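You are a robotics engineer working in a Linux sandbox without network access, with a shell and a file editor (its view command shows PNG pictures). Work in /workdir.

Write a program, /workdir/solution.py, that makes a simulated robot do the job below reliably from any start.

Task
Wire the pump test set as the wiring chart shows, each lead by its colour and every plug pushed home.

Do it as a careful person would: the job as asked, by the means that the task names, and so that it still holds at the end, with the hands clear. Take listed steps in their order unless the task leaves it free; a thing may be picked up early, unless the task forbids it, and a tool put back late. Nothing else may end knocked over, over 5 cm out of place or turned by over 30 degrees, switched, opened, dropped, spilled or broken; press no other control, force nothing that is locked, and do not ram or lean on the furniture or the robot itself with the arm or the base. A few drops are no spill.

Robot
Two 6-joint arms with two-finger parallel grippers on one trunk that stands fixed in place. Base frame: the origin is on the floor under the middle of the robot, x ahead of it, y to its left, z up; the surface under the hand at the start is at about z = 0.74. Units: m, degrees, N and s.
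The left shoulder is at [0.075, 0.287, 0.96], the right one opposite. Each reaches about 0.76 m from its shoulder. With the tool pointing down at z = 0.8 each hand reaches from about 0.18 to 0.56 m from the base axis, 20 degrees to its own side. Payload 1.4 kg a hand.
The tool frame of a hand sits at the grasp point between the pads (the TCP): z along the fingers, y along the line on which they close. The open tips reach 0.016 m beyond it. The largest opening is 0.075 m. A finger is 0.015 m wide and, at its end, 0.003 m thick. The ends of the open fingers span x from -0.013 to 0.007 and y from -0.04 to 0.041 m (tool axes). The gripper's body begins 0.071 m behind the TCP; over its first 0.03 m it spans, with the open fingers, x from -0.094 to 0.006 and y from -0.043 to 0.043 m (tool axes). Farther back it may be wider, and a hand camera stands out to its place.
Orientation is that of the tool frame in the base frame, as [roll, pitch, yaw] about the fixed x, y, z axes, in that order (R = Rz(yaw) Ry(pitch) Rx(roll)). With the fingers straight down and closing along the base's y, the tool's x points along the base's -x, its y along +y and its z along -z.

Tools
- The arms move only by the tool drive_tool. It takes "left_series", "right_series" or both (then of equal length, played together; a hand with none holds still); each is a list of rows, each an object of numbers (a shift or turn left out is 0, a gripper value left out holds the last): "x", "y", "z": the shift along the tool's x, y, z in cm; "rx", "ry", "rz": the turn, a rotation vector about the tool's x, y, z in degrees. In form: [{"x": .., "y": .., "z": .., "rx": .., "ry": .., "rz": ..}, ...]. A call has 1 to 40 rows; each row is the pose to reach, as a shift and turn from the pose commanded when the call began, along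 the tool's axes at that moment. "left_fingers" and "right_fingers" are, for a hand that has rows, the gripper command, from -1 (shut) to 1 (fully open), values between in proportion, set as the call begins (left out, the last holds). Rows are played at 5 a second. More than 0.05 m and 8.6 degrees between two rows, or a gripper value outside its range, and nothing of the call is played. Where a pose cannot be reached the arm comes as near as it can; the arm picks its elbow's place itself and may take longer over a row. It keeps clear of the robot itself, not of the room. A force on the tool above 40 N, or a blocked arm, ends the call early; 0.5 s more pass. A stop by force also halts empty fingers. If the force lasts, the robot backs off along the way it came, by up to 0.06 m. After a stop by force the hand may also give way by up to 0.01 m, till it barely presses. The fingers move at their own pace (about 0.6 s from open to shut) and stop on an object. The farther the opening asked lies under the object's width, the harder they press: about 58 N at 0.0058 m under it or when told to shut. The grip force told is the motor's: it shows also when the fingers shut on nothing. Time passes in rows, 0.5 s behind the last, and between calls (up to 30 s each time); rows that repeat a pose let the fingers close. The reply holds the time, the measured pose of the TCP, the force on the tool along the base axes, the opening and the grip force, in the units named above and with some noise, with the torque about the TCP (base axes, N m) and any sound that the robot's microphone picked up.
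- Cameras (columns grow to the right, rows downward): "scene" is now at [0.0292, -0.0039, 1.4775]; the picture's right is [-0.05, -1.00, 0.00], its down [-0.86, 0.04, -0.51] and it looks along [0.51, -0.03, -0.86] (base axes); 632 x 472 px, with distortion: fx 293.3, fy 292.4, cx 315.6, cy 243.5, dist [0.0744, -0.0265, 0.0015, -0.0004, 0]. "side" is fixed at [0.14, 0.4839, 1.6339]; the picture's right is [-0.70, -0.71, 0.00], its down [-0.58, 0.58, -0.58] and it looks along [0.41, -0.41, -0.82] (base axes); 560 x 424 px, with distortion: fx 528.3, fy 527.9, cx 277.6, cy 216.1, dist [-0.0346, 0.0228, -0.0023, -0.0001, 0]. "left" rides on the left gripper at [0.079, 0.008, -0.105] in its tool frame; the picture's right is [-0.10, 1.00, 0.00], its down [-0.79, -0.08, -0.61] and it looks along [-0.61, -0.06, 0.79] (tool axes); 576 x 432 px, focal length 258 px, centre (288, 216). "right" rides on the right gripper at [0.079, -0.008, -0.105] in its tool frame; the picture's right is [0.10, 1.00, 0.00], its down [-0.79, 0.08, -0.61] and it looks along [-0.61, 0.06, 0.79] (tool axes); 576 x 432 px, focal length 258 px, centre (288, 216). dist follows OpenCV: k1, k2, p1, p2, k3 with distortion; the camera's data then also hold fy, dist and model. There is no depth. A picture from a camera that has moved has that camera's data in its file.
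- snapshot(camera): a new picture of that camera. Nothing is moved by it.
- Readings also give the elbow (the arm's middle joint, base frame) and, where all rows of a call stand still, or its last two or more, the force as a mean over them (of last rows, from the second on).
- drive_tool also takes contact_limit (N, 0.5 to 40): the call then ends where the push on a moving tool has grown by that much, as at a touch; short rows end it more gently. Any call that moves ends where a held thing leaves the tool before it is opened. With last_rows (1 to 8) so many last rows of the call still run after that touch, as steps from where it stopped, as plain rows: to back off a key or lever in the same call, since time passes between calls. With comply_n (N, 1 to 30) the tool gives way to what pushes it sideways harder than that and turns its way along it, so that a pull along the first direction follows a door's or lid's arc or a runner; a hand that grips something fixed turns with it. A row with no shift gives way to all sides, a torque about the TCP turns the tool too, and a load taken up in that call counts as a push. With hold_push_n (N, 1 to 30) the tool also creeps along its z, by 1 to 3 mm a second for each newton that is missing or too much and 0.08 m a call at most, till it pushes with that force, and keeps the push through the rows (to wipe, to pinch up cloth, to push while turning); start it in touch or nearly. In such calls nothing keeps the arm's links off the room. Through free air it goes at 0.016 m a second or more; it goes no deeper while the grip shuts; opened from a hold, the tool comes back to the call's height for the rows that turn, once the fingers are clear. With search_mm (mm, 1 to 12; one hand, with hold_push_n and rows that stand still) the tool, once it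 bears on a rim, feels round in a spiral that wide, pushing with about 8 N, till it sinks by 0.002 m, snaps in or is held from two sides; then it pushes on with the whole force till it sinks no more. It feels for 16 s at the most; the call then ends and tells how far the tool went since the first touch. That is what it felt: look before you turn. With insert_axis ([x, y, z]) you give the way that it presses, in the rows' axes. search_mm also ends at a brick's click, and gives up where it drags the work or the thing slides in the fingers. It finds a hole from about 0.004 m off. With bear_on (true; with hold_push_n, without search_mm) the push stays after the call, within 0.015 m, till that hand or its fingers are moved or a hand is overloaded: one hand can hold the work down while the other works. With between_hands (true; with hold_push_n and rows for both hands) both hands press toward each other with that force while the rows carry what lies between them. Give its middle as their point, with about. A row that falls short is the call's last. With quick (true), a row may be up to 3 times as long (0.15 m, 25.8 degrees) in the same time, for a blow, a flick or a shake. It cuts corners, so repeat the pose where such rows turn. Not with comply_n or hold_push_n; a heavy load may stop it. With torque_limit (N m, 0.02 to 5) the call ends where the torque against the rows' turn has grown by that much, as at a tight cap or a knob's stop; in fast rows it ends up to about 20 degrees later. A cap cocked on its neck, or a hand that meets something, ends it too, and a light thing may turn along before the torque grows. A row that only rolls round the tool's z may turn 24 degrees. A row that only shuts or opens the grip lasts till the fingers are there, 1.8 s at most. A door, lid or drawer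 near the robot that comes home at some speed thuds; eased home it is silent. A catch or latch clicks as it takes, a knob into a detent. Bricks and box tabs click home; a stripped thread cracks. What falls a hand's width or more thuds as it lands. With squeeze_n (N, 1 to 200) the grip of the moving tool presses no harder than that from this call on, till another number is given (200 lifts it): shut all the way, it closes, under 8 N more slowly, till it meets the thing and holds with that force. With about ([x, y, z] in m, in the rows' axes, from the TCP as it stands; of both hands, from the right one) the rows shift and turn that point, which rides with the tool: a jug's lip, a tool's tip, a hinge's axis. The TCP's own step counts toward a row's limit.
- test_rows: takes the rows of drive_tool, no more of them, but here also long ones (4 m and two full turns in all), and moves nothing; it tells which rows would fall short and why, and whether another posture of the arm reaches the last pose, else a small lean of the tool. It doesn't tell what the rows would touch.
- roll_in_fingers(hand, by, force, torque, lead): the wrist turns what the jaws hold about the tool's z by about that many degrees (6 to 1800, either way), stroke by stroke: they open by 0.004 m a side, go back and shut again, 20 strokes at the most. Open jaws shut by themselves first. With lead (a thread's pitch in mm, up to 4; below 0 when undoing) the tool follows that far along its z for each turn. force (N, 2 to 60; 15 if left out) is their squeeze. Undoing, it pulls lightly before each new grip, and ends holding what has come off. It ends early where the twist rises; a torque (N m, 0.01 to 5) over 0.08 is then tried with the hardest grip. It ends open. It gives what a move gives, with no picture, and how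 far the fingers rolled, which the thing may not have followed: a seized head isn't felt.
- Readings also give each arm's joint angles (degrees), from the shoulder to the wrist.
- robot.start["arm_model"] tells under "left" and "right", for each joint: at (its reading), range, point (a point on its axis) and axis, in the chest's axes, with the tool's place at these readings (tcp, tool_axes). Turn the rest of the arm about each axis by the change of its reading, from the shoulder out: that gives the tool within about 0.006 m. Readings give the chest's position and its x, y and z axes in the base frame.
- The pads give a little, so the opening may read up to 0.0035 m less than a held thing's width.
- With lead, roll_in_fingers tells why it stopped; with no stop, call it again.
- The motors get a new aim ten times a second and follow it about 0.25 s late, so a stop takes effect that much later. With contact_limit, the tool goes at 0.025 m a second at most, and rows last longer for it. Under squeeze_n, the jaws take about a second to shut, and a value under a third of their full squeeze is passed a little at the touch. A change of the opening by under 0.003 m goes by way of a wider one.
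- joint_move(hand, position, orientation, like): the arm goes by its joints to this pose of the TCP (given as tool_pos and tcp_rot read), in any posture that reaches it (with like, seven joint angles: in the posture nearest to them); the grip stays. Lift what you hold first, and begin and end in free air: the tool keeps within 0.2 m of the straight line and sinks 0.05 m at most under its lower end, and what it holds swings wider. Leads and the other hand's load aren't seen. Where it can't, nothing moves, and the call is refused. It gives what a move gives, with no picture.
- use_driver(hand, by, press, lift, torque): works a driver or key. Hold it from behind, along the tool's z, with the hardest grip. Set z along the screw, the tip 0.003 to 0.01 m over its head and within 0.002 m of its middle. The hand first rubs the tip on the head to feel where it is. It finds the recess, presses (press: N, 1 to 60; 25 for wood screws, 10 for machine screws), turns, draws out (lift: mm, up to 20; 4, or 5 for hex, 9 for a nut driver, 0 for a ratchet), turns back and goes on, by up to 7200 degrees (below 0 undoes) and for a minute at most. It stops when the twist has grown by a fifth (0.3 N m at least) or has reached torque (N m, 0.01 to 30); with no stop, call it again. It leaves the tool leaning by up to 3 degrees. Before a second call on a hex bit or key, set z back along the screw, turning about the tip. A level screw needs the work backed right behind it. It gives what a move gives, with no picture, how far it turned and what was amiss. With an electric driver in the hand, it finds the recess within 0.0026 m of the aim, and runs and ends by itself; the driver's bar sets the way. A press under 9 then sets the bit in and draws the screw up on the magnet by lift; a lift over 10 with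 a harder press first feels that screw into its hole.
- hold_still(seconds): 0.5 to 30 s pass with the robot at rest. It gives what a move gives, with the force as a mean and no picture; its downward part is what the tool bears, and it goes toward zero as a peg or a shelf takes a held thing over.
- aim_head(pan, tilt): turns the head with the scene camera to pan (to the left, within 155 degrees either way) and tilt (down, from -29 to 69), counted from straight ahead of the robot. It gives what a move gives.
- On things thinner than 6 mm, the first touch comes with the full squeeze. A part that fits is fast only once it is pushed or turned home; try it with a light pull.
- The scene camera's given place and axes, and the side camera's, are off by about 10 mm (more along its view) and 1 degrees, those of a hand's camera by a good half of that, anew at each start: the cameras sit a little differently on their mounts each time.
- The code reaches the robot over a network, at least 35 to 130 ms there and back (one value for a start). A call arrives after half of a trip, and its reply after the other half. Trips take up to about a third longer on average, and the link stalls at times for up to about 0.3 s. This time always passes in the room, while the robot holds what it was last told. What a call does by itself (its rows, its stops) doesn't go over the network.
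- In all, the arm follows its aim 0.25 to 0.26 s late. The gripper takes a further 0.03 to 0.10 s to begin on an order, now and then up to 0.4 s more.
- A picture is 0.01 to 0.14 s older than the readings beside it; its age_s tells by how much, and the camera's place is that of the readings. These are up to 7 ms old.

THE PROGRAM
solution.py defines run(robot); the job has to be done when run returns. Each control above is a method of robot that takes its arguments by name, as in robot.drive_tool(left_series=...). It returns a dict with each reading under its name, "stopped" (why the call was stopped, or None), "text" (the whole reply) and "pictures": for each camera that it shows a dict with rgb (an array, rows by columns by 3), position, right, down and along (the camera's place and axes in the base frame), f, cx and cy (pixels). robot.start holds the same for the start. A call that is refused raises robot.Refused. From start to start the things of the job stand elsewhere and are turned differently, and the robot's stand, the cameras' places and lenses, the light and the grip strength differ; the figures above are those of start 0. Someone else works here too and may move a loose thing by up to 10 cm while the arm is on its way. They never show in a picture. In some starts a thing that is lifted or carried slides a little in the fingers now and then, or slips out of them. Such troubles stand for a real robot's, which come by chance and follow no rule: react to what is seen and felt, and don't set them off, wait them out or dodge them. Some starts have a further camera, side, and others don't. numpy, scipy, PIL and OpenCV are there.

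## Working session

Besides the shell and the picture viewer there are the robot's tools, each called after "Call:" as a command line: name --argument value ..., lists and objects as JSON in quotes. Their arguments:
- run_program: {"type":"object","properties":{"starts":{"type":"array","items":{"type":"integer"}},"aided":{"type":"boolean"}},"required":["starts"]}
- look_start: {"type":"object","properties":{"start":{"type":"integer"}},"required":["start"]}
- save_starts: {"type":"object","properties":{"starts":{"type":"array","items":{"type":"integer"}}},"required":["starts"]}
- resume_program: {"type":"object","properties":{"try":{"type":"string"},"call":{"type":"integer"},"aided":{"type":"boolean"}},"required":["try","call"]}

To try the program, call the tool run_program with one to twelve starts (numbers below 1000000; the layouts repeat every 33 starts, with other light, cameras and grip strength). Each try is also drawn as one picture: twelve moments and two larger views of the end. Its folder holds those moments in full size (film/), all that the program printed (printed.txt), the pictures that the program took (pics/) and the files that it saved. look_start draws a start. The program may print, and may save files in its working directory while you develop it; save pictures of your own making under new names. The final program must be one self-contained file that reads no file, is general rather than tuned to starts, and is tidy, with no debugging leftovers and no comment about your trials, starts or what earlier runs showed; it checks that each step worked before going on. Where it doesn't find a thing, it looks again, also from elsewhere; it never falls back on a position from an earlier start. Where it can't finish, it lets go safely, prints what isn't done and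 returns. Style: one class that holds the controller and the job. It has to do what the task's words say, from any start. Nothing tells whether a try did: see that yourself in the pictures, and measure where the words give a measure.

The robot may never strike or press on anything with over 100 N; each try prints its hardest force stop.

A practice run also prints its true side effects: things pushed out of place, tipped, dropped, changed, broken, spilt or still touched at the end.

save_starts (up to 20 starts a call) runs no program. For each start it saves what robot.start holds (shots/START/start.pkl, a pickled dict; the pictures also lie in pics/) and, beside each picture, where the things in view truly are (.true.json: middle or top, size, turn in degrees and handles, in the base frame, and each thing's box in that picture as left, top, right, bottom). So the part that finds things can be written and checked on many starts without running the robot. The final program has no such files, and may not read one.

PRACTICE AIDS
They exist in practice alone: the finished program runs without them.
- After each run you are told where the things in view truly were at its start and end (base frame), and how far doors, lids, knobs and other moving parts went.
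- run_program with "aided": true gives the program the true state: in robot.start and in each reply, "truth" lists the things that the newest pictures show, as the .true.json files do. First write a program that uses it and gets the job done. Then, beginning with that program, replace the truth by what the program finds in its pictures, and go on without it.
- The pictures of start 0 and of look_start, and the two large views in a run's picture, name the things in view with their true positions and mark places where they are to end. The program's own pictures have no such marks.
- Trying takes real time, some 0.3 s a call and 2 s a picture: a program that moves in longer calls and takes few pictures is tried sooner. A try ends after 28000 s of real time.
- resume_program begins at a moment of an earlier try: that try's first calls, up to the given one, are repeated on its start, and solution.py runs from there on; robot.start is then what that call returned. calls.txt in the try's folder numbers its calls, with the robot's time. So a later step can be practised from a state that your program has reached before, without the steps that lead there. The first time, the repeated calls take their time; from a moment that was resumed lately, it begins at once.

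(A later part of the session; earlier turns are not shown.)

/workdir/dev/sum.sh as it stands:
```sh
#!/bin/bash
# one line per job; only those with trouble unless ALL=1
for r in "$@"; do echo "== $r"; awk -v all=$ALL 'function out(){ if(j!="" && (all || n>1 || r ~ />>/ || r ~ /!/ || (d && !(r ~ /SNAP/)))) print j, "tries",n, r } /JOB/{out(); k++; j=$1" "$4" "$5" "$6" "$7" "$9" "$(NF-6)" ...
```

```bash
cd /workdir; cat src/p2_arm.py
```

```text
class Wiring:
    """The controller of both arms and the wiring job."""

    def __init__(self, robot):
        self.robot, self.reply = robot, robot.start
        self.arms = {hand: self.load_arm(hand) for hand in HANDS}
        # What is learnt on the way: each arm's joint errors, then each box's x, y and yaw.
        self.state = np.zeros(21)
        self.state_cov = np.diag(np.r_[JOINT_ERROR, JOINT_ERROR, (0.1, 0.1, 0.02) * 3] ** 2)
        self.boxes, self.sockets, self.plugs, self.ghosts = {}, [], [], []
        self.clutter = np.ones(BENCH.shape[:2], np.float32)
        # The hands that are free, the leads drawn out so far, and what has failed how badly.
        self.hands, self.draws, self.trouble, self.sounds = HANDS, [], Counter(), ""

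    # ------------------------------------------------------------------ arms

    def load_arm(self, hand):
        start = self.robot.start
        model, chest = start["arm_model"][hand], frame(start["chest position"])
        chest[:3, :3] = np.transpose(start["chest axes"])
        used = np.flatnonzero(norm(model["axis"], axis=1) > 0.5)
        axes = np.array(model["axis"])[used] @ chest[:3, :3].T
        tool = frame(model["tcp"])
        tool[:3, :3] = Rotation.from_matrix(np.transpose(model["tool_axes"])).as_matrix()
        mount = inv(self.read_pose(hand)) @ self.camera_pose(start["pictures"][hand])
        return Record(used=used, at=np.radians(model["at"])[used], tool=chest @ tool,
                      limits=np.radians(model["range"])[used].T, told_mount=mount, mount=mount,
                      points=carry(chest, model["point"])[used], slot=6 * HANDS.index(hand) + np.arange(6),
                      axes=axes / norm(axes, axis=1, keepdims=True))

    def read_pose(self, hand):
        pose = frame(self.reply[hand + "_tool_pos"])
        pose[:3, :3] = Rotation.from_euler("xyz", self.reply[hand + "_tcp_rot"], True).as_matrix()
        return pose

    def angles(self, hand):
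        return np.radians(self.reply[hand + "_joint angles"])[self.arms[hand].used]

    def gap(self, hand):
        return self.reply[hand + "_finger_gap"]

    def holding(self, hand):
        return self.gap(hand) > 0.003 and self.reply[hand + "_finger_force"] > 20

    def forward(self, hand, angles, point=(0, 0, 0)):
        """The tool's pose at these joint angles, and the Jacobian of a point on the tool."""
        arm, pose, links = self.arms[hand], np.eye(4), np.tile(np.eye(4), (6, 1, 1))
        links[:, :3, :3] = Rotation.from_rotvec(arm.axes * (angles - arm.at)[:, None]).as_matrix()
        links[:, :3, 3] = arm.points - np.einsum("nij,nj->ni", links[:, :3, :3], arm.points)
        points, axes = [], []
        for link, origin, axis in zip(links, arm.points, arm.axes):
            pose = pose @ link
            points.append(carry(pose, origin))
            axes.append(pose[:3, :3] @ axis)
        pose = pose @ arm.tool
        return pose, np.hstack([np.cross(axes, carry(pose, point) - points), axes]).T

    def inverse(self, hand, target, angles=POSTURE):
        """The joint angles for a tool pose, and the degrees they keep from their limits."""
        weights = np.array([1, 1, 1, 0.2, 0.2, 0.2])
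        for _ in range(25):
            pose, slopes = self.forward(hand, angles)
            error = weights * np.r_[(target - pose)[:3, 3], untwist(target @ inv(pose))[3:]]
            if norm(error) < 5e-5:
                return angles, self.margin(hand, angles)
            slopes = weights[:, None] * slopes
            step = np.linalg.solve(slopes.T @ slopes + 1e-4 * np.eye(6), slopes.T @ error)
            angles = angles + step * min(1, 0.5 / np.abs(step).max())
        return angles, -90

    def margin(self, hand, angles):
        low, high = self.arms[hand].limits
        return np.degrees(np.minimum(angles - low, high - angles).min())

    def correction(self, hand, angles, state):
        """What takes the tool's pose as read to where the tool truly is."""
        truly = self.forward(hand, angles + state[self.arms[hand].slot])[0]
        return truly @ inv(self.forward(hand, angles)[0])

    def pose(self, hand):
        return self.correction(hand, self.angles(hand), self.state) @ self.read_pose(hand)

    def as_read(self, hand, pose):
        """What the readings will tell when the tool truly has this pose."""
        angles = self.inverse(hand, pose, self.angles(hand))[0] - self.state[self.arms[hand].slot]
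        return inv(self.correction(hand, angles, self.state)) @ pose

    def learn(self, hand, noise, misfit):
        """A Kalman update of the state, by a misfit that would be zero if it were right."""
        rest = misfit(self.state)
        slopes = np.transpose([(misfit(self.state + step) - rest) / 1e-5 for step in np.eye(21) * 1e-5])
        play = slopes[:, self.arms[hand].slot] * JOINT_PLAY
        spread = slopes @ self.state_cov @ slopes.T + noise + play @ play.T
        surprise = rest @ np.linalg.solve(spread, rest) / len(rest)
        self.debug3 = surprise
        gain = self.state_cov @ slopes.T @ inv(spread) / max(1, surprise / 3)
        self.state = self.state - gain @ rest
        self.state_cov = self.state_cov - gain @ slopes @ self.state_cov

    def play(self, hand, steps, **options):
        """Drive a hand through poses that are given in its present tool frame."""
        units = np.r_[np.full(3, 100), np.full(3, np.degrees(1))]
        rows = [dict(zip(("x", "y", "z", "rx", "ry", "rz"), (untwist(step) * units).tolist()))
                for step in steps]
        try:
            self.reply = self.robot.drive_tool(**{hand + "_series": rows}, **options)
        except self.robot.Refused as refusal:
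            raise Setback(f"a move of the {hand} hand was refused ({refusal})") from refusal
        self.sounds += str(self.reply.get("heard", ""))

    def set_gap(self, hand, width):
        if abs(self.gap(hand) - width) > 0.002:
            self.play(hand, [np.eye(4)], **{hand + "_fingers": 2 * width / FULL_GAP - 1})

    @staticmethod
    def path(poses, pace=1.0):
        """Evenly spaced tool poses from the first of these poses through the others."""
        points, rows = [np.r_[pose[:3, 3], hand_angles(pose)] for pose in poses], []
        for start, end in zip(points, points[1:]):
            count = max(norm((end - start)[:3]) / 0.03, np.abs(end - start)[3:].sum() / 8) / pace
            rows += [hand_frame(point[:3], *point[3:])
                     for point in np.linspace(start, end, int(count) + 2)[1:]]
        return rows

    def move(self, hand, *poses, pace=1.0):
        """Move through poses; with a lead in hand in short stretches, in case it catches."""
        way = [self.read_pose(hand)] + [self.as_read(hand, pose) for pose in poses]
        rows = way[:1] + self.path(way, pace)
        stretch, allowed = (int(2 / pace), 0.035) if self.holding(hand) else (40, 0.055)
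        for first in range(0, len(rows) - 1, stretch):
            start, *part = rows[first:first + stretch + 1]
            self.play(hand, [inv(start) @ row for row in part])
            if self.reply["stopped"]:
                raise Setback(f"the {hand} hand met something ({self.reply['stopped']})")
            if norm((self.read_pose(hand) - part[-1])[:3, 3]) > allowed:
                back = self.path([part[-1], self.read_pose(hand)])[:40]
                self.play(hand, [inv(part[-1]) @ row for row in back])
                raise Setback(f"the {hand} hand was held back")

    def settle(self, hand, target, tolerance, point=(0, 0, 0)):
        """Repeat a move until a point of the tool is there, in spite of sag and friction."""
        for _ in range(6):
            error = inv(self.pose(hand)) @ target
            if norm(carry(error, point) - point) < tolerance and norm(untwist(error)[3:]) < 0.025:
                return
            self.move(hand, target, pace=0.4)

    def pressing(self, hand, angles, point, force):
        """The joint angles to aim at, so that the soft joints press with a force at a point."""
        return angles + self.forward(hand, angles, point)[1][:3].T @ force / STIFFNESS

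    def push(self, hand, point, axes, stages, pace=1.0):
        """Press a point of the tool through stages of (advance, force ahead, leftward, upward)."""
        def aim(stage):
            there = self.inverse(hand, frame(axes[:3, 0] * stage[0]) @ start, angles)[0]
            there = self.pressing(hand, there, point, axes[:3, :3] @ stage[1:])
            return inv(start) @ self.forward(hand, there)[0]

        angles, steps, stages = self.angles(hand), [], np.array([(0, 0, 0, 0), *stages])
        start = self.forward(hand, angles)[0]
        for stage, following in zip(stages, stages[1:]):
            change = untwist(inv(aim(stage)) @ aim(following)) / pace
            count = max(norm(change[:3]) / 0.043, norm(change[3:]) / 0.135,
                        abs(following[0] - stage[0]) / 0.0025)
            steps += map(aim, np.linspace(stage, following, int(count) + 2)[1:])
        self.play(hand, steps[:40])

    # ------------------------------------------------------------------ keeping clear

    def hand_points(self, gap):
        """Points along the edges of the fingers, the gripper's body and the camera."""
        lines = [self.finger(part, side, gap) for part in (FINGER_BACK, FINGER_FRONT) for side in (1, -1)]
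        lines += [corners(*block)[[0, 1, 3, 2, 6, 7, 5, 4, 0, 2, 3, 7, 6, 4, 5, 1]] for block in HAND_BLOCKS]
        return np.vstack([np.r_[segments(line, 0.01)[0], line] for line in lines])

    def fingertip_level(self, pose, gap):
        tips = np.r_[FINGER_BACK[:1], FINGER_FRONT[:2]]
        return min(carry(pose, self.finger(tips, side, gap))[:, 2].min() for side in (1, -1))

    def blocks(self):
        """The boxes and the plugs in them, as (pose, lower corner, upper corner)."""
        for name, box in self.boxes.items():
            pose, half, (behind, top) = self.box_pose(box), PANELS[name][0] / 2 + 0.002, ROOFS[name]
            yield pose, (0, -half, -SOCKET_HEIGHT), (0.1, half, PANEL_TOP)
            yield pose, (behind, -half, 0), (0.1, half, top)
        for socket in self.sockets:
            if socket.done:
                yield self.socket_pose(socket), *PLUG_BLOCK

    def clearances(self, poses, points):
        """For each tool pose, how near these points of the hand come to a box or a plug in one."""
        cloud, gaps = np.array([carry(pose, points) for pose in poses]), [np.ones(len(poses))]
        for pose, low, high in self.blocks():
            local = carry(inv(pose), cloud)
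            gaps.append(norm(local - np.clip(local, low, high), axis=2).min(axis=1))
        return np.min(gaps, axis=0)

    def within_reach(self, hand, pose):
        """The pose, drawn toward the middle of the arm's range as far as it has to be."""
        inward = np.r_[(0.27, 0.29 * SIDE[hand]) - pose[:2, 3], 0]
        for share in np.arange(0, 0.7, 0.04):
            if self.inverse(hand, frame(share * inward) @ pose)[1] > 1:
                return frame(share * inward) @ pose
        return pose

    def travel(self, hand, goal, load=np.zeros((0, 3))):
        """Go to a pose by the most direct way that is clear, with an idle other hand parked."""
        for other in set(self.hands) - {hand}:
            self.park(other)
        start, points = self.pose(hand), np.r_[self.hand_points(self.gap(hand)), load]
        wanted, best = min(0.03, 0.9 * self.clearances([start, goal], points).min()), (-1, None)
        for lift in (None, (0.01, 0.03), (0.02, 0.06), (0.06, 0.03), (0.06, 0.09), (0.11, 0.05)):
            way = [self.within_reach(hand, raised(end, *lift)) for end in (start, goal) if lift] + [goal]
            room = self.clearances(self.path([start, *way], 0.5), points).min()
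            best = max(best, (room, way), key=lambda option: option[0])
            if room >= wanted:
                break
        self.move(hand, *best[1])

    def park(self, hand):
        start, goal = self.pose(hand), hand_frame((0.25, 0.42 * SIDE[hand], 0.96), tilt=10)
        if norm(start[:3, 3] - goal[:3, 3]) > 0.05:
            self.move(hand, self.within_reach(hand, raised(start, max(0, 0.91 - start[2, 3]), 0.03)), goal)
```

```bash
cd /workdir; for r in 028_start5 028_start7 024_start3 024_start5 024_start6 024_start7; do echo $r $(stat -c %y runs/$r/log.txt | cut -c12-19) $(ls -tr runs/$r/*.pickle | head -1 | xargs stat -c %y | cut -c12-19) $(ls runs/$r/*.pickle | wc -l) $(ls runs/$r/pics | wc -l); done; ALL=1 dev/sum.sh 028_start5 028_start7 | cut -c1-220; du -sh runs; df -h . | tail -1
```

```text
028_start5 02:47:06 02:11:52 130 304
028_start7 02:48:50 02:11:53 131 306
024_start3 00:46:55 00:09:35 145 354
024_start5 01:27:35 00:09:40 371 842
024_start6 01:11:51 00:09:39 234 540
024_start7 00:47:17 00:09:40 138 334
== 028_start5
35 ('blue', 'draw') [327.9 -276.5 y-86.7 right lay turn=15  tries 0 
65 ('red', 'draw') [302.7 319.7 y92.1 left lay turn=-15  tries 0 
99 ('yellow', 'draw') [398.8 -302.0 y-86.1 right lay  tries 0 
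133 ('brown', 'draw') [434.2 -284.2 y-92.0 right lay turn=15  tries 0 
165 ('black', 'draw') [416.8 299.2 y95.8 left lay turn=-15  tries 0 
211 ('blue', 'draw') [337.7 -239.5 y-88.6 right lay turn=15  tries 0 
245 ('red', 'draw') [347.6 326.2 y87.1 left lay  tries 0 
299 ('blue', 0) [337.2 35.9 y90.1 right direct  tries 1  SNAP
350 ('blue', 'last') [326.4 -383.0 y-82.2 right direct  tries 1  SNAP
383 ('black', 0) [437.3 43.5 y-82.1 left direct  tries 1  SNAP
436 ('black', 'last') [389.9 421.4 y70.8 left direct  tries 1  SNAP
466 ('brown', 0) [412.5 35.6 y94.7 right direct lean=-8 tries 1  SNAP
501 ('brown', 'last') [421.0 -332.7 y-67.5 right direct  tries 1  SNAP
539 ('yellow', 0) [381.6 29.5 y92.1 right direct  tries 1  SNAP
580 ('yellow', 'last') [392.9 -399.7 y-60.9 right direct  tries 1  SNAP
609 ('red', 0) [366.1 45.6 y-89.8 left direct  tries 1  SNAP
663 ('red', 'last') [363.2 454.7 y74.2 left direct  tries 1  SNAP >>leads are plugged in as the
17 jobs
== 028_start7
35 ('blue', 'draw') [313.6 -296.5 y-73.0 right lay  tries 0 
65 ('red', 'draw') [313.2 235.6 y93.1 left lay tilt=10  tries 0 
95 ('yellow', 'draw') [433.0 -386.4 y-82.1 right lay  tries 0 
125 ('black', 'draw') [373.1 249.4 y92.0 left lay turn=-15  tries 0 
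158 ('brown', 'draw') [466.8 -199.6 y-90.8 right lay turn=15  tries 0 
205 ('yellow', 'draw') [404.5 -259.0 y-87.6 right lay turn=15  tries 0 
236 ('black', 'draw') [399.9 322.8 y90.2 left lay  tries 0 
289 ('yellow', 0) [407.5 22.1 y91.0 right direct  tries 1  SNAP
327 ('yellow', 'last') [423.5 -432.2 y-73.4 right direct  tries 1  SNAP
374 ('brown', 0) [457.0 32.7 y89.1 right direct  tries 2  SNAP
423 ('brown', 'last') [446.6 -348.6 y-63.5 right direct  tries 1  SNAP
456 ('black', 0) [428.0 42.4 y-86.9 left direct  tries 1  SNAP
498 ('black', 'last') [391.9 409.7 y75.8 left direct  tries 1  SNAP
534 ('blue', 0) [335.1 15.8 y102.8 right direct  tries 1  SNAP
573 ('blue', 'last') [374.5 -391.0 y-76.3 right direct  tries 2  SNAP
617 ('red', 0) [324.7 42.7 y-98.0 left direct  tries 1  SNAP
654 ('red', 'last') [352.8 447.5 y79.1 left direct  tries 1  SNAP >>leads are plugged in as the
17 jobs
2.0G	runs
/dev/vda        252G  4.0G   78G   5% /
```

```bash
cd /workdir; cat src/p1_head.py | sed -n 1,110p
```

```text
"""Wire the pump test set: find the boxes, read their labels, and plug in five leads.

Poses are 4 x 4 matrices. A plug's frame lies where its pin leaves the body, a socket's
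frame on the panel; both have x along the pin and z up, so they coincide when it is home.
"""
from collections import Counter
from itertools import product
from types import SimpleNamespace as Record

import cv2
import numpy as np
from numpy.linalg import inv, norm
from scipy.optimize import linear_sum_assignment
from scipy.spatial.transform import Rotation

HANDS = ("left", "right")
SIDE = {"left": 1, "right": -1}
TABLE = 0.74

# The arms: joint stiffness (N m / rad), how far a joint's reading may be off and its play
# (rad), and a posture from which inverse kinematics starts.
STIFFNESS = np.array([80, 80, 80, 10, 10, 10])
JOINT_ERROR, JOINT_PLAY = np.radians([1, 1.3, 1.3, 2, 2, 2.2]), np.radians(0.4)
POSTURE = np.radians([0, 25, 110, 20, 90, 0])

# The wiring chart: the two sockets of each lead.
CHART = {
    "red": (("ARRAY", "*"), ("CONTROLLER", "P+")),
    "black": (("ARRAY", "_"), ("CONTROLLER", "P-")),
    "brown": (("CONTROLLER", "U"), ("MOTOR", "U")),
    "blue": (("CONTROLLER", "V"), ("MOTOR", "V")),
    "yellow": (("CONTROLLER", "W"), ("MOTOR", "W")),
}

# Front panels: width, sockets from left to right, and the labels to be found over them.
PANELS = {
    "ARRAY": (0.096, (0.021, -0.021), ("*", "_")),
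    "CONTROLLER": (0.234, (0.09, 0.05, -0.01, -0.05, -0.09), ("P+", "P-", "U", "V", "W")),
    "MOTOR": (0.136, (0.042, 0.0, -0.042), ("U", "V", "W")),
}
# What stands on a box: how far behind its panel that begins, and how high above the sockets.
ROOFS = {"ARRAY": (0, 0.054), "CONTROLLER": (0.004, 0.074), "MOTOR": (0.015, 0.1)}
SOCKET_HEIGHT, SOCKET_RADIUS, PANEL_TOP = 0.045, 0.009, 0.054
LABEL_LINE, TITLE_LINE, INK_PIXEL = 0.0147, 0.0355, 0.00025
LETTER_UNITS = {"ARRAY": 0.000965, "CONTROLLER": 0.00094, "MOTOR": 0.00094}

# A plug: its pin, and its body, boot and cable as prisms of (sides, (x, radius), (x, radius)).
PIN, BODY, PLUG_RADIUS, LEAD = 0.016, 0.03, 0.0063, 0.486
PLUG_PARTS = ((8, (0, 0.0064), (-BODY, 0.0068)), (16, (-BODY, 0.0046), (-0.043, 0.0026)),
              (16, (-0.043, 0.0024), (-0.049, 0.0024)))
PLUG_BLOCK = (-0.05, -0.007, -0.007), (0.002, 0.007, 0.007)

# How each colour differs from the bench in log(R/G), log(G/B): direction and strength.
TINTS = {"red": (-3, 0.9), "black": (-126, 0.25), "brown": (26, 0.28), "blue": (-133, 0.9),
         "yellow": (89, 0.95)}
VEIL, FAINT_EDGE = 20, 0.012
# How clear a sighting of a plug has to be to be followed, to be noted, and to end the search.
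FAINT, LIKELY, CERTAIN = 0.62, 0.95, 1.3

# The strip of the bench that is mapped, in cells of this size.
CELL = 0.002
BENCH = np.mgrid[0.16:0.56:CELL, -0.7:0.7:CELL, TABLE + PLUG_RADIUS:1:1][..., 0].transpose(1, 2, 0)

# One finger in the tool frame, with y counted outward from its pad.
FINGER_BACK = np.array([(0.004, 0.0022, 0.0155), (0.004, 0.007, -0.0114), (0.004, 0.0098, -0.0194),
                        (0.004, 0.0188, -0.0407), (0.003, 0.026, -0.054), (0.003, 0.026, -0.068)])
FINGER_FRONT = np.array([(0.003, 0, 0.0157), (-0.0074, 0, 0.0155), (-0.0205, 0, 0.0009),
                         (-0.0437, 0.001, -0.0276), (-0.064, 0, -0.041), (-0.089, 0, -0.048)])
# The gripper's body and the camera, as opposite corners.
HAND_BLOCKS = (((-0.094, -0.044, -0.13), (0.006, 0.044, -0.071)),
               ((0.052, -0.028, -0.14), (0.1, 0.028, -0.095)))
FULL_GAP, PICK_GAP, GRIP_GAPS = 0.075, 0.024, (0.009, 0.0138)

# A plug is held with the fingers tilted along it and its front this far ahead of the TCP.
TILT, OVERHANG, GRIP_POINT = 37, 0.029, (-0.022, 0, 0)
# Where the pin feels for the hole, in mm to the left of and above the socket's middle as seen.
FEELING = ((0, -1.5), (0, -1.5), (0, -3.5), (0, 1), (2.5, -1.5), (-2.5, -1.5), (0, -5.5))
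# The push that feels for it, as (advance, force).
PROBE = ((0.007, 1), (0.011, 5), (0.016, 10), (0.017, 16), (0.017, 16), (0.014, 0))


def arc(x, y, a, b, start, end):
    angles = np.radians(np.linspace(start, end, 16))
    return list(zip(x + a * np.cos(angles), y + b * np.sin(angles)))


def bowl(low, right):
    bend = arc(right - 3.4, (12.95 + low) / 2, 3.4, (12.95 - low) / 2, 90, -90)
    return [(2.8, 12.95), *bend, (2.8, low)]


# The lettering of the panels as (advance, strokes); "*" and "_" are a lone plus and minus.
STEM = [(2.85, -2), (2.85, 16)]
GLYPHS = {
    "A": (14.8, [[(1.3, -2), (7.4, 14.4), (13.5, -2)], [(4, 4.7), (11, 4.7)]]),
    "C": (14.8, [arc(7.9, 7.05, 5.6, 6.1, 30, 330)]),
    "E": (13.7, [STEM, [(2.8, 12.95), (11.2, 12.95)], [(2.8, 7.1), (10.6, 7.1)],
                 [(2.8, 1.15), (11.6, 1.15)]]),
    "L": (12.5, [STEM, [(2.8, 1.15), (10.7, 1.15)]]),
    "M": (17.1, [STEM, [(3.4, 15), (8.5, 0.2), (13.7, 15)], [(14.3, -2), (14.3, 16)]]),
    "N": (14.8, [STEM, [(3, 14), (11.9, 0)], [(12.1, -2), (12.1, 16)]]),
    "O": (15.9, [arc(7.95, 7.05, 5.65, 6.1, 0, 180), arc(7.95, 7.05, 5.65, 6.1, 180, 360)]),
    "P": (13.7, [STEM, bowl(6.1, 11.5)]),
    "R": (14.8, [STEM, bowl(6.5, 12.1), [(8.8, 6.3), (13.8, -2)]]),
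    "T": (12.5, [[(6.25, -2), (6.25, 13)], [(1.5, 12.95), (11, 12.95)]]),
    "U": (14.8, [[(2.7, 16), *arc(7.4, 5.2, 4.7, 4.2, 180, 360), (12.1, 16)]]),
    "V": (13.7, [[(1, 16), (6.85, 0), (12.7, 16)]]),
    "W": (19.3, [[(1.1, 16), (5.4, -0.4), (9.65, 14.4), (13.9, -0.4), (18.2, 16)]]),
    "Y": (11.8, [[(-1.1, 16), (4.95, 6.2), (11, 16)], [(4.95, 6.2), (4.95, -2)]]),
    "+": (12.0, [[(2, 6.8), (10, 6.8)], [(6, 2.8), (6, 10.8)]]),
```

Call:
run_program --starts '[8,9,10,11,12,13,14,15]' --aided true

```text
start 8: the program ran to its end; ended at 940 s after 629 calls; force stops 0; side effects: none; picture: runs/029_start8/film.png
truly, at the start (base frame, m): blue patch lead middle [0.241, 0.02, 0.743]; blue plug middle [0.243, 0.248, 0.746], turned 0.0 degrees; blue plug middle [0.239, -0.208, 0.746], turned 0.0 degrees; red patch lead middle [0.292, 0.094, 0.743]; red plug middle [0.296, 0.322, 0.746], turned -1.0 degrees; red plug middle [0.289, -0.134, 0.746], turned -1.0 degrees; yellow patch lead middle [0.323, -0.036, 0.743]; yellow plug middle [0.337, 0.192, 0.746], turned -3.0 degrees; yellow plug middle [0.31, -0.263, 0.746], turned -3.0 degrees; black patch lead middle [0.367, 0.055, 0.743]; black plug middle [0.383, 0.282, 0.746], turned -4.0 degrees; black plug middle [0.351, -0.172, 0.746], turned -4.0 degrees; brown patch lead middle [0.419, -0.039, 0.743]; brown plug middle [0.426, 0.189, 0.746], turned -2.0 degrees; brown plug middle [0.412, -0.267, 0.746], turned -2.0 degrees
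truly, at the end (base frame, m): blue patch lead middle [0.335, -0.128, 0.766]; blue plug middle [0.448, -0.04, 0.785], turned -90.0 degrees; blue plug middle [0.448, -0.218, 0.785], turned 90.0 degrees; red patch lead middle [0.335, 0.19, 0.766]; red plug middle [0.448, 0.291, 0.785], turned -91.0 degrees; red plug middle [0.448, 0.1, 0.785], turned 90.0 degrees; yellow patch lead middle [0.34, -0.172, 0.764]; yellow plug middle [0.448, -0.08, 0.785], turned -90.0 degrees; yellow plug middle [0.448, -0.26, 0.785], turned 91.0 degrees; black patch lead middle [0.335, 0.149, 0.764]; black plug middle [0.448, 0.249, 0.785], turned -90.0 degrees; black plug middle [0.448, 0.06, 0.785], turned 90.0 degrees; brown patch lead middle [0.359, -0.153, 0.769]; brown plug middle [0.448, 0.0, 0.785], turned -88.0 degrees; brown plug middle [0.448, -0.302, 0.785], turned 90.0 degrees; torn diaphragm middle [0.29, 0.59, 0.749], turned -20.0 degrees
All five leads are plugged in as the chart shows.
calls 628 done 10 cpu 201

start 9: the program ran to its end; ended at 1003 s after 648 calls; force stops 0; side effects: none; picture: runs/029_start9/film.png
truly, at the start (base frame, m): blue patch lead middle [0.249, -0.161, 0.743]; blue plug middle [0.245, 0.067, 0.746], turned 1.0 degrees; blue plug middle [0.254, -0.389, 0.746], turned 1.0 degrees; red patch lead middle [0.271, -0.01, 0.743]; red plug middle [0.25, 0.216, 0.746], turned 5.0 degrees; red plug middle [0.293, -0.237, 0.746], turned 5.0 degrees; yellow patch lead middle [0.313, -0.118, 0.743]; yellow plug middle [0.322, 0.109, 0.746], turned -2.0 degrees; yellow plug middle [0.305, -0.346, 0.746], turned -2.0 degrees; black patch lead middle [0.364, -0.004, 0.744]; black plug middle [0.344, 0.222, 0.746], turned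 0.0 degrees; black plug middle [0.422, -0.223, 0.746], turned 19.0 degrees; brown patch lead middle [0.384, -0.077, 0.743]; brown plug middle [0.384, 0.143, 0.746], turned 13.0 degrees; brown plug middle [0.388, -0.296, 0.746], turned 16.0 degrees
truly, at the end (base frame, m): blue patch lead middle [0.333, -0.235, 0.766]; blue plug middle [0.448, -0.14, 0.785], turned -90.0 degrees; blue plug middle [0.448, -0.318, 0.785], turned 89.0 degrees; red patch lead middle [0.335, 0.09, 0.766]; red plug middle [0.448, 0.191, 0.785], turned -92.0 degrees; red plug middle [0.448, 0.0, 0.785], turned 91.0 degrees; yellow patch lead middle [0.334, -0.276, 0.764]; yellow plug middle [0.448, -0.18, 0.785], turned -90.0 degrees; yellow plug middle [0.448, -0.36, 0.785], turned 90.0 degrees; black patch lead middle [0.335, 0.049, 0.764]; black plug middle [0.448, 0.149, 0.785], turned -88.0 degrees; black plug middle [0.448, -0.04, 0.785], turned 91.0 degrees; brown patch lead middle [0.359, -0.253, 0.77]; brown plug middle [0.448, -0.1, 0.785], turned -90.0 degrees; brown plug middle [0.448, -0.402, 0.785], turned 89.0 degrees; torn diaphragm middle [0.29, 0.49, 0.749], turned -20.0 degrees
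All five leads are plugged in as the chart shows.
calls 647 done 10 cpu 248

start 10: the program ran to its end; ended at 1285 s after 838 calls; force stops 0; side effects: none; picture: runs/029_start10/film.png
truly, at the start (base frame, m): blue patch lead middle [0.33, -0.071, 0.743]; blue plug middle [0.296, 0.145, 0.747], turned 27.0 degrees; blue plug middle [0.322, -0.296, 0.746], turned 1.0 degrees; red patch lead middle [0.325, 0.119, 0.744]; red plug middle [0.295, 0.345, 0.746], turned 5.0 degrees; red plug middle [0.361, -0.106, 0.747], turned 2.0 degrees; yellow patch lead middle [0.375, -0.071, 0.743]; yellow plug middle [0.375, 0.157, 0.746], turned 0.0 degrees; yellow plug middle [0.374, -0.299, 0.746], turned 0.0 degrees; black patch lead middle [0.431, 0.109, 0.744]; black plug middle [0.388, 0.332, 0.746], turned 11.0 degrees; black plug middle [0.47, -0.116, 0.746], turned 10.0 degrees; brown patch lead middle [0.439, 0.0, 0.743]; brown plug middle [0.44, 0.228, 0.746], turned 0.0 degrees; brown plug middle [0.438, -0.228, 0.746], turned 0.0 degrees
truly, at the end (base frame, m): blue patch lead middle [0.384, -0.134, 0.766]; blue plug middle [0.498, -0.04, 0.785], turned -91.0 degrees; blue plug middle [0.498, -0.218, 0.785], turned 89.0 degrees; red patch lead middle [0.385, 0.19, 0.766]; red plug middle [0.498, 0.291, 0.785], turned -91.0 degrees; red plug middle [0.498, 0.1, 0.785], turned 91.0 degrees; yellow patch lead middle [0.384, -0.176, 0.764]; yellow plug middle [0.498, -0.08, 0.785], turned -90.0 degrees; yellow plug middle [0.498, -0.26, 0.785], turned 89.0 degrees; black patch lead middle [0.385, 0.149, 0.764]; black plug middle [0.498, 0.249, 0.785], turned -90.0 degrees; black plug middle [0.498, 0.06, 0.785], turned 91.0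 degrees; brown patch lead middle [0.409, -0.153, 0.77]; brown plug middle [0.498, 0.0, 0.785], turned -88.0 degrees; brown plug middle [0.498, -0.302, 0.785], turned 89.0 degrees; torn diaphragm middle [0.34, 0.59, 0.749], turned -20.0 degrees
All five leads are plugged in as the chart shows.
calls 837 done 10 cpu 332

start 11: the program ran to its end; ended at 2431 s after 1353 calls; force stops 5, the hardest at 41 N; side effects: none; picture: runs/029_start11/film.png
truly, at the start (base frame, m): blue patch lead middle [0.252, -0.052, 0.743]; blue plug middle [0.243, 0.176, 0.746], turned 2.0 degrees; blue plug middle [0.26, -0.28, 0.746], turned 2.0 degrees; red patch lead middle [0.265, 0.099, 0.743]; red plug middle [0.244, 0.326, 0.746], turned 5.0 degrees; red plug middle [0.286, -0.128, 0.746], turned 5.0 degrees; yellow patch lead middle [0.342, -0.058, 0.743]; yellow plug middle [0.336, 0.17, 0.746], turned 2.0 degrees; yellow plug middle [0.349, -0.286, 0.746], turned 2.0 degrees; black patch lead middle [0.378, 0.11, 0.743]; black plug middle [0.358, 0.336, 0.746], turned 7.0 degrees; black plug middle [0.391, -0.117, 0.746], turned 5.0 degrees; brown patch lead middle [0.406, 0.032, 0.743]; brown plug middle [0.384, 0.259, 0.746], turned 5.0 degrees; brown plug middle [0.426, -0.196, 0.746], turned 4.0 degrees
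truly, at the end (base frame, m): blue patch lead middle [0.333, -0.135, 0.765]; blue plug middle [0.448, -0.04, 0.785], turned -88.0 degrees; blue plug middle [0.448, -0.218, 0.785], turned 89.0 degrees; red patch lead middle [0.335, 0.191, 0.766]; red plug middle [0.448, 0.291, 0.785], turned -91.0 degrees; red plug middle [0.448, 0.1, 0.785], turned 90.0 degrees; yellow patch lead middle [0.334, -0.176, 0.764]; yellow plug middle [0.448, -0.08, 0.785], turned -90.0 degrees; yellow plug middle [0.448, -0.26, 0.785], turned 89.0 degrees; black patch lead middle [0.33, 0.144, 0.763]; black plug middle [0.439, 0.247, 0.784], turned -84.0 degrees; black plug middle [0.448, 0.06, 0.785], turned 91.0 degrees; brown patch lead middle [0.359, -0.153, 0.77]; brown plug middle [0.448, 0.0, 0.785], turned -89.0 degrees; brown plug middle [0.448, -0.302, 0.785], turned 90.0 degrees; torn diaphragm middle [0.29, 0.59, 0.749], turned -20.0 degrees
Not done: the black plug is not home in ARRAY -.
calls 1352 done 9 cpu 668

start 12: the program ran to its end; ended at 1057 s after 690 calls; force stops 0; side effects: none; picture: runs/029_start12/film.png
truly, at the start (base frame, m): blue patch lead middle [0.265, -0.079, 0.743]; blue plug middle [0.248, 0.148, 0.746], turned 4.0 degrees; blue plug middle [0.283, -0.306, 0.746], turned 4.0 degrees; red patch lead middle [0.295, 0.159, 0.743]; red plug middle [0.289, 0.387, 0.746], turned 1.0 degrees; red plug middle [0.315, -0.067, 0.747], turned 7.0 degrees; yellow patch lead middle [0.302, 0.001, 0.743]; yellow plug middle [0.312, 0.228, 0.746], turned -3.0 degrees; yellow plug middle [0.291, -0.227, 0.746], turned -3.0 degrees; black patch lead middle [0.371, 0.046, 0.743]; black plug middle [0.374, 0.274, 0.746], turned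 -1.0 degrees; black plug middle [0.367, -0.182, 0.746], turned -1.0 degrees; brown patch lead middle [0.406, -0.074, 0.743]; brown plug middle [0.43, 0.153, 0.746], turned -6.0 degrees; brown plug middle [0.382, -0.301, 0.746], turned -6.0 degrees
truly, at the end (base frame, m): blue patch lead middle [0.335, -0.122, 0.766]; blue plug middle [0.448, -0.04, 0.785], turned -90.0 degrees; blue plug middle [0.448, -0.218, 0.785], turned 89.0 degrees; red patch lead middle [0.335, 0.19, 0.764]; red plug middle [0.448, 0.291, 0.785], turned -90.0 degrees; red plug middle [0.448, 0.1, 0.785], turned 90.0 degrees; yellow patch lead middle [0.343, -0.169, 0.767]; yellow plug middle [0.448, -0.08, 0.785], turned 89.0 degrees; yellow plug middle [0.448, -0.26, 0.785], turned 90.0 degrees; black patch lead middle [0.335, 0.149, 0.766]; black plug middle [0.448, 0.249, 0.785], turned -91.0 degrees; black plug middle [0.448, 0.06, 0.785], turned 90.0 degrees; brown patch lead middle [0.359, -0.153, 0.769]; brown plug middle [0.448, 0.0, 0.785], turned -88.0 degrees; brown plug middle [0.448, -0.302, 0.785], turned 91.0 degrees; torn diaphragm middle [0.29, 0.59, 0.749], turned -20.0 degrees
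All five leads are plugged in as the chart shows.
calls 689 done 10 cpu 256

start 13: the program ran to its end; ended at 996 s after 679 calls; force stops 0; side effects: none; picture: runs/029_start13/film.png
truly, at the start (base frame, m): blue patch lead middle [0.307, -0.078, 0.743]; blue plug middle [0.318, 0.149, 0.746], turned -1.0 degrees; blue plug middle [0.295, -0.306, 0.746], turned -3.0 degrees; red patch lead middle [0.333, 0.007, 0.743]; red plug middle [0.324, 0.234, 0.746], turned 7.0 degrees; red plug middle [0.339, -0.221, 0.746], turned 2.0 degrees; yellow patch lead middle [0.394, -0.041, 0.743]; yellow plug middle [0.382, 0.187, 0.746], turned 3.0 degrees; yellow plug middle [0.407, -0.269, 0.746], turned 3.0 degrees; black patch lead middle [0.442, 0.116, 0.743]; black plug middle [0.484, 0.34, 0.746], turned -11.0 degrees; black plug middle [0.4, -0.108, 0.746], turned -10.0 degrees; brown patch lead middle [0.466, -0.017, 0.743]; brown plug middle [0.474, 0.211, 0.746], turned -3.0 degrees; brown plug middle [0.46, -0.245, 0.746], turned -2.0 degrees; torn diaphragm middle [0.34, 0.59, 0.749], turned -20.0 degrees
truly, at the end (base frame, m): blue patch lead middle [0.383, -0.135, 0.765]; blue plug middle [0.498, -0.04, 0.785], turned -90.0 degrees; blue plug middle [0.498, -0.218, 0.785], turned 90.0 degrees; red patch lead middle [0.385, 0.19, 0.765]; red plug middle [0.498, 0.291, 0.785], turned -91.0 degrees; red plug middle [0.498, 0.1, 0.785], turned 91.0 degrees; yellow patch lead middle [0.384, -0.176, 0.764]; yellow plug middle [0.498, -0.08, 0.785], turned -90.0 degrees; yellow plug middle [0.498, -0.26, 0.785], turned 89.0 degrees; black patch lead middle [0.385, 0.15, 0.764]; black plug middle [0.498, 0.249, 0.785],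 turned -90.0 degrees; black plug middle [0.498, 0.06, 0.785], turned 91.0 degrees; brown patch lead middle [0.409, -0.153, 0.77]; brown plug middle [0.498, 0.0, 0.785], turned -89.0 degrees; brown plug middle [0.498, -0.302, 0.785], turned 89.0 degrees; torn diaphragm middle [0.34, 0.59, 0.749], turned -20.0 degrees
All five leads are plugged in as the chart shows.
calls 678 done 10 cpu 209

start 14: the program ran to its end; ended at 927 s after 615 calls; force stops 0; side effects: none; picture: runs/029_start14/film.png
truly, at the start (base frame, m): blue patch lead middle [0.312, -0.104, 0.743]; blue plug middle [0.314, 0.123, 0.746], turned 0.0 degrees; blue plug middle [0.314, -0.331, 0.746], turned 2.0 degrees; red patch lead middle [0.327, 0.038, 0.744]; red plug middle [0.322, 0.266, 0.746], turned -180.0 degrees; red plug middle [0.35, -0.188, 0.746], turned 8.0 degrees; yellow patch lead middle [0.369, -0.052, 0.743]; yellow plug middle [0.371, 0.176, 0.746], turned 0.0 degrees; yellow plug middle [0.367, -0.28, 0.746], turned 0.0 degrees; black patch lead middle [0.452, 0.065, 0.743]; black plug middle [0.44, 0.293, 0.746], turned 3.0 degrees; black plug middle [0.465, -0.163, 0.746], turned 3.0 degrees; brown patch lead middle [0.429, -0.059, 0.743]; brown plug middle [0.435, 0.169, 0.746], turned -2.0 degrees; brown plug middle [0.422, -0.287, 0.746], turned -2.0 degrees
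truly, at the end (base frame, m): blue patch lead middle [0.383, -0.134, 0.766]; blue plug middle [0.498, -0.04, 0.785], turned -90.0 degrees; blue plug middle [0.498, -0.218, 0.785], turned 90.0 degrees; red patch lead middle [0.386, 0.188, 0.766]; red plug middle [0.498, 0.291, 0.785], turned -91.0 degrees; red plug middle [0.498, 0.1, 0.785], turned 90.0 degrees; yellow patch lead middle [0.384, -0.176, 0.764]; yellow plug middle [0.498, -0.08, 0.785], turned -89.0 degrees; yellow plug middle [0.498, -0.26, 0.785], turned 90.0 degrees; black patch lead middle [0.385, 0.149, 0.764]; black plug middle [0.498, 0.249, 0.785], turned -91.0 degrees; black plug middle [0.498, 0.06, 0.785], turned 90.0 degrees; brown patch lead middle [0.409, -0.153, 0.77]; brown plug middle [0.498, 0.0, 0.785], turned -89.0 degrees; brown plug middle [0.498, -0.302, 0.785], turned 91.0 degrees; torn diaphragm middle [0.34, 0.59, 0.749], turned -20.0 degrees
All five leads are plugged in as the chart shows.
calls 614 done 10 cpu 200

start 15: the program ran to its end; ended at 1791 s after 1074 calls; force stops 0; side effects: none; picture: runs/029_start15/film.png
truly, at the start (base frame, m): blue patch lead middle [0.303, -0.146, 0.743]; blue plug middle [0.291, 0.082, 0.746], turned 3.0 degrees; blue plug middle [0.316, -0.373, 0.746], turned 3.0 degrees; red patch lead middle [0.324, 0.099, 0.743]; red plug middle [0.306, 0.326, 0.746], turned 4.0 degrees; red plug middle [0.342, -0.129, 0.746], turned 4.0 degrees; yellow patch lead middle [0.366, 0.01, 0.743]; yellow plug middle [0.365, 0.238, 0.746], turned 0.0 degrees; yellow plug middle [0.368, -0.218, 0.746], turned 0.0 degrees; black patch lead middle [0.388, 0.096, 0.743]; black plug middle [0.375, 0.324, 0.746], turned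 3.0 degrees; black plug middle [0.4, -0.131, 0.746], turned 3.0 degrees; brown patch lead middle [0.467, 0.045, 0.743]; brown plug middle [0.467, 0.273, 0.746], turned 0.0 degrees; brown plug middle [0.467, -0.183, 0.746], turned 0.0 degrees
truly, at the end (base frame, m): blue patch lead middle [0.383, -0.134, 0.765]; blue plug middle [0.498, -0.04, 0.785], turned -90.0 degrees; blue plug middle [0.498, -0.218, 0.785], turned 89.0 degrees; red patch lead middle [0.306, 0.098, 0.716]; red plug middle [0.229, 0.097, 0.536], turned 76.0 degrees; red plug middle [0.498, 0.1, 0.785], turned -88.0 degrees; yellow patch lead middle [0.384, -0.176, 0.764]; yellow plug middle [0.498, -0.08, 0.785], turned -90.0 degrees; yellow plug middle [0.498, -0.26, 0.785], turned 89.0 degrees; black patch lead middle [0.385, 0.149, 0.764]; black plug middle [0.498, 0.249, 0.785], turned -91.0 degrees; black plug middle [0.498, 0.06, 0.785], turned 90.0 degrees; brown patch lead middle [0.409, -0.153, 0.77]; brown plug middle [0.498, 0.0, 0.785], turned -90.0 degrees; brown plug middle [0.498, -0.302, 0.785], turned 89.0 degrees; torn diaphragm middle [0.34, 0.59, 0.749], turned -20.0 degrees
Not done: the red plug is not home in ARRAY +.
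calls 1073 done 9 cpu 418
```

```bash
cd /workdir; for r in runs/029_*; do echo $r $(stat -c %y $r/log.txt | cut -c12-19) $(ls -tr $r/*.pickle | head -1 | xargs stat -c %y | cut -c12-19); done; dev/sum.sh 029_start8 029_start9 029_start10 029_start12 029_start13 029_start14 | cut -c1-260;  ALL=1 dev/sum.sh 029_start11 029_start15 | cut -c1-260
```

```text
runs/029_start10 03:32:54 02:55:11
runs/029_start11 03:55:33 02:55:08
runs/029_start12 03:26:36 02:54:32
runs/029_start13 03:24:44 02:54:32
runs/029_start14 03:22:19 02:54:32
runs/029_start15 03:41:14 02:55:10
runs/029_start8 03:23:25 02:54:33
runs/029_start9 03:24:59 02:55:00
== 029_start8
524 ('blue', 0) [276.7 5.7 y114.8 right direct  tries 0  >>blue plug is not as planned
528 ('blue', 0) [267.3 26.7 y98.4 right direct  tries 2  SNAP
575 ('blue', 'last') [321.3 -360.7 y-84.1 right direct  tries 1  SNAP >>leads are plugged in as the
16 jobs
== 029_start9
257 ('brown', 0) [363.5 -81.4 y93.4 right direct  tries 2  SNAP
606 ('blue', 'last') [292.9 -493.8 y-76.2 right direct  tries 1  SNAP >>leads are plugged in as the
16 jobs
== 029_start10
65 ('red', 'draw') [294.1 363.0 y94.7 left lay  tries 0  >>red plug is not as planned
516 ('black', 'last') [385.4 412.5 y71.5 left direct  tries 1  >>black plug did not go into
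796 ('blue', 'last') [344.0 -390.9 y-79.7 right direct  tries 1  SNAP >>leads are plugged in as the
21 jobs
== 029_start12
648 ('blue', 'last') [303.6 -372.0 y-85.2 right direct  tries 1  SNAP >>leads are plugged in as the
16 jobs
== 029_start13
370 ('yellow', 0) [384.6 25.4 y92.5 right direct  tries 2  SNAP
451 ('red', 0) [349.6 44.2 y-94.4 left direct  tries 0  >>fingers did not come down beside
493 ('blue', 0) [316.6 33.4 y95.9 right direct  tries 3  SNAP
615 ('red', 'last') [353.1 457.3 y79.3 left direct  tries 1  SNAP >>leads are plugged in as the
16 jobs
== 029_start14
220 ('black', 0) [443.1 34.4 y-83.8 left direct  tries 2  SNAP
454 ('red', 0) [331.3 29.9 y-95.7 left direct  tries 2  SNAP
571 ('blue', 'last') [351.8 -394.7 y-77.1 right direct  tries 1  SNAP >>leads are plugged in as the
15 jobs
== 029_start11
35 ('blue', 'draw') [248.0 -293.3 y-87.4 right lay turn=15  tries 0 
64 ('red', 'draw') [236.1 330.8 y98.9 left lay turn=-15  tries 0 
92 ('yellow', 'draw') [335.2 -302.9 y-87.5 right lay  tries 0 
120 ('black', 'draw') [350.0 347.3 y96.3 left lay  tries 0 
151 ('brown', 'draw') [416.9 -207.2 y-85.1 right lay turn=15 lean=8 tries 0 
204 ('black', 'draw') [349.3 438.8 y93.5 left lay  tries 0 
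233 ('brown', 'draw') [382.9 -382.7 y-87.1 right lay  tries 0 
282 ('black', 0) [355.5 39.2 y-82.2 left direct  tries 2  SNAP
339 ('black', 'last') [331.3 409.4 y74.5 left direct  tries 1  >>left hand met something (stopped in >>left hand was held back.  >
416 ('black', 'last') [446.3 236.3 y-0.4 left lay turn=-15 lean=22 tries 0  >>black plug is not as planned
447 ('brown', 0) [410.0 19.8 y81.9 right direct lean=-8 tries 1  SNAP
485 ('brown', 'last') [369.7 -357.7 y-69.9 right direct  tries 1  SNAP
514 ('yellow', 0) [331.9 22.6 y91.9 right direct  tries 1  SNAP
549 ('yellow', 'last') [343.6 -426.9 y-66.5 right direct  tries 1  SNAP
579 ('red', 0) [262.6 34.9 y-98.8 left direct  tries 0  >>red plug is not as planned
584 ('blue', 0) [234.9 16.8 y98.9 right direct  tries 1  SNAP
628 ('blue', 'last') [289.6 -393.0 y-77.3 right direct  tries 1  SNAP
660 ('red', 0) [233.1 39.7 y-94.4 left direct  tries 2  SNAP
710 ('red', 'last') [296.8 445.3 y72.4 left direct  tries 1  SNAP
766 ('black', 'last') [373.5 478.3 y-94.2 left lay turn=180 tilt=10  tries 0  >>black plug is not as planned
801 ('black', 'last') [446.3 237.2 y0.3 left lay turn=-15 lean=22 tries 0  >>black plug is not as planned
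912 ('black', 'last') [446.5 238.7 y-0.8 left lay turn=-15 lean=22 tries 0  >>left hand met something (stopped in
945 ('black', 'last') [446.6 237.4 y-0.1 left lay turn=-15 lean=22 tries 0  >>black plug is not as planned
976 ('black', 'last') [446.1 237.3 y-0.2 left direct turn=15 lean=-8 tries 0  >>left hand met something (stopped in
1214 ('black', 'last') [373.1 478.9 y-93.1 left lay turn=180 tilt=10  tries 0  >>black plug is not as planned
1249 ('black', 'last') [355.7 683.4 y174.1 left lay turn=180 tilt=10  tries 0  >>left hand met something (stopped in
1285 ('black', 'last') [446.3 235.9 y-1.0 right lay turn=-15 lean=22 tries 0  >>black plug is not as planned >>the black plug is n
27 jobs
== 029_start15
35 ('blue', 'draw') [312.0 -380.2 y-85.1 right lay  tries 0 
63 ('red', 'draw') [286.4 336.7 y95.9 left lay turn=-15  tries 0 
101 ('yellow', 'draw') [361.6 -224.1 y-87.8 right lay turn=15  tries 0 
133 ('black', 'draw') [356.5 341.0 y95.3 left lay  tries 0 
169 ('brown', 'draw') [462.1 -186.9 y-86.1 right lay turn=15  tries 0 
217 ('brown', 0) [434.8 31.0 y89.6 right direct  tries 2  SNAP
268 ('brown', 'last') [418.5 -348.2 y-70.9 right direct  tries 1  SNAP
298 ('black', 0) [364.3 56.7 y-78.5 left direct  tries 1  SNAP
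333 ('black', 'last') [317.9 411.0 y82.3 left direct  tries 1  SNAP
364 ('yellow', 0) [349.0 18.0 y97.1 right direct  tries 1  SNAP
400 ('yellow', 'last') [390.3 -420.6 y-71.8 right direct  tries 1  SNAP
431 ('red', 0) [307.5 225.9 y-82.3 left direct  tries 1  SNAP
497 ('red', 'last') [504.1 468.7 y-93.0 left direct turn=15 lean=8 tries 0  >>red plug is not as planned
532 ('red', 'last') [504.8 469.6 y-93.2 left direct turn=15 lean=8 tries 0  >>red plug is not as planned
567 ('red', 'last') [402.1 463.6 y174.1 left lay turn=180 tilt=10  tries 0  >>red plug is not as planned
602 ('red', 'last') [402.4 463.2 y174.3 left lay turn=180 tilt=10  tries 0  >>red plug is not as planned
637 ('blue', 0) [278.6 16.8 y102.1 right direct  tries 3  SNAP
692 ('blue', 'last') [344.6 -385.0 y-72.5 right direct  tries 4  SNAP >>the red plug is not home
18 jobs
```

```bash
cd /workdir; awk '$1>=330 && $1<=447' runs/029_start11/log.txt | cut -c1-230; grep -n "" runs/029_start11/calls.txt | sed -n 360,385p | cut -c1-200
```

```text
330 t596      depth before -5.4 [-0.5 -0.8] [0.1, -0.9, 1.6] [(0.425, 0.059, 0.786)]
331 t600      depth felt 11.4 [-0.9 -2.9] [0.9, -0.6, -1.6] [(0.442, 0.059, 0.783)]
332 t604      !!  snap [-0.4, 3.0, -0.8]
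332 t604      depth 24 16.7 [-2.1 -1.8] [-0.4, 3.0, -0.8] [(0.448, 0.059, 0.784)]
333 t607      depth seated 16.8 [-2.  -1.3] [3.5, -2.6, -0.3] [(0.448, 0.059, 0.784)]
335 t610   done 1
338 t615 survey 3 black[331 409 y75]1.31
339 t615 JOB ('black', 'last') [331.3 409.4 743.4 y74.5 p0.0] ARRA _ left direct turn=0 tilt=37 lean=0 roll=0 cost=0
342 t621      see 342 [334.7 415.0 744.5 y73.1 p-0.2] in tool [ 9.6  1.2 90.1] 0.48 0.84
344 t625      see 344 [334.0 417.6 744.8 y75.6 p0.6] in tool [-7.6  2.2 43. ] 0.55 0.77
349 t630      see 349 [333.5 414.2 746.9 y73.0 p-1.4] in tool [-15.9   3.3  24.4] 0.50 0.75
349 t630      landed [ 3.7 -2.8  0.3] shift [-1.2  1.5] tips 0.742 [-2.6, -1.0, 6.5]
356 t636      see 356 [333.1 412.4 747.2 y73.2 p-1.9] in tool [-17.5   2.5  25.4] 0.54 0.77
356 t636      landed [ 0.3 -0.7  0.2] shift [-0.8  1.6] tips 0.7419 [-2.2, -0.2, 7.5]
357 t638      gap 0.0127 56.6
365 t645      see 365 [402.7 247.4 866.0 y-0.9 p-1.8] in tool [-16.8  -0.4  24. ] 0.33 0.00
365 t645      pan 365 [454.6 266.0 785.9 y-0.6 p-0.0] in tool [ -8.7  18.7 119. ] 1.00
370 t650      see 370 [431.4 243.2 785.0 y-1.1 p-2.4] in tool [-19.5  -1.   30.3] 0.42 0.00
370 t650      pan 370 [454.7 267.8 786.6 y-0.5 p0.3] in tool [-38.7  23.7  43.5] 0.97
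370 t650      depth grip 2.0 [-1.2] [-1.8, -0.4, 0.6] [(0.419, 0.246, 0.786)]
372 t653      depth before -5.9 [ 0.6 -2. ] [0.4, -1.0, 3.2] [(0.424, 0.25, 0.784)]
373 t657      depth felt 12.0 [-1.3 -1.8] [9.0, -0.8, -6.9] [(0.441, 0.248, 0.783)]
374 t661      depth 24 12.6 [ 0.1 -2. ] [6.5, -1.6, -3.3] [(0.442, 0.249, 0.783)]
375 t664      !! stopped in row 10 (left hand): the arm was blocked; the commanded pose None [-6.2, 0.5, 1.6]
375 t664      depth -29 10.6 [-1.8  0.5] [-6.2, 0.5, 1.6] [(0.439, 0.249, 0.786)]
376 t666      !! stopped in row 9 (left hand): the arm was blocked; the commanded pose  None [-0.2, -1.0, -3.9]
376 t666      depth 32 15.8 [-0.2  5.5] [-0.2, -1.0, -3.9] [(0.445, 0.249, 0.788)]
377 t668      !! stopped in row 9 (left hand): the arm was blocked; the commanded pose  None [-1.0, 0.1, -4.0]
377 t668      depth -32 15.9 [0.2 5.8] [-1.0, 0.1, -4.0] [(0.445, 0.249, 0.788)]
378 t671      !! stopped in row 11 (left hand): the force on the tool passed its limit  None [-2.3, 0.7, 0.7]
380 t673      !! stopped in row 2 (left hand): the force on the tool passed its limit a None [-2.4, 1.0, 1.3]
380 t673   >> Setback: the left hand met something (stopped in row 2 (left hand): the force on the tool passed its limit at 40 N (the readings are from after the stop); the commanded pose is now the measured one).
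383 t677   >> Setback: the left hand was held back.
386 t680   >> Setback: the left hand was held back.
387 t682      !! stopped in row 5 (left hand): the force on the tool changed by as much None [0.4, -0.2, -0.5]
389 t684   done 1
415 t730 survey 26 black[446 236 y-0]1.00
416 t730 JOB ('black', 'last') [446.3 236.3 739.5 y-0.4 p-0.0] ARRA _ left lay turn=-15 tilt=37 lean=22 roll=0 cost=39
420 t738      see 420 [494.0 235.1 756.9 y-0.8 p-0.3] in tool [-29.1  -3.7 108.6] 0.47 0.81
420 t738   >> Setback: the black plug is not as planned
420 t738   done 1
446 t784 survey 26
447 t784 JOB ('brown', 0) [410.0 19.8 742.8 y81.9 p0.0] CONT U right direct turn=0 tilt=37 lean=-8 roll=0 cost=3
360:360 640.6 s drive_tool
361:361 641.8 s drive_tool
362:362 642.8 s drive_tool
363:363 643.8 s drive_tool
364:364 644.9 s drive_tool
365:365 645.0 s snapshot
366:366 647.2 s drive_tool
367:367 648.1 s drive_tool
368:368 649.3 s drive_tool
369:369 650.1 s drive_tool
370:370 650.3 s snapshot
371:371 651.9 s drive_tool
372:372 652.7 s drive_tool
373:373 657.0 s drive_tool
374:374 661.2 s drive_tool
375:375 663.8 s drive_tool
376:376 666.1 s drive_tool
377:377 668.4 s drive_tool
378:378 671.1 s drive_tool
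379:379 672.4 s drive_tool
380:380 673.3 s drive_tool
381:381 674.7 s drive_tool
382:382 675.7 s drive_tool
383:383 676.9 s drive_tool
384:384 678.2 s drive_tool
385:385 679.2 s drive_tool
```

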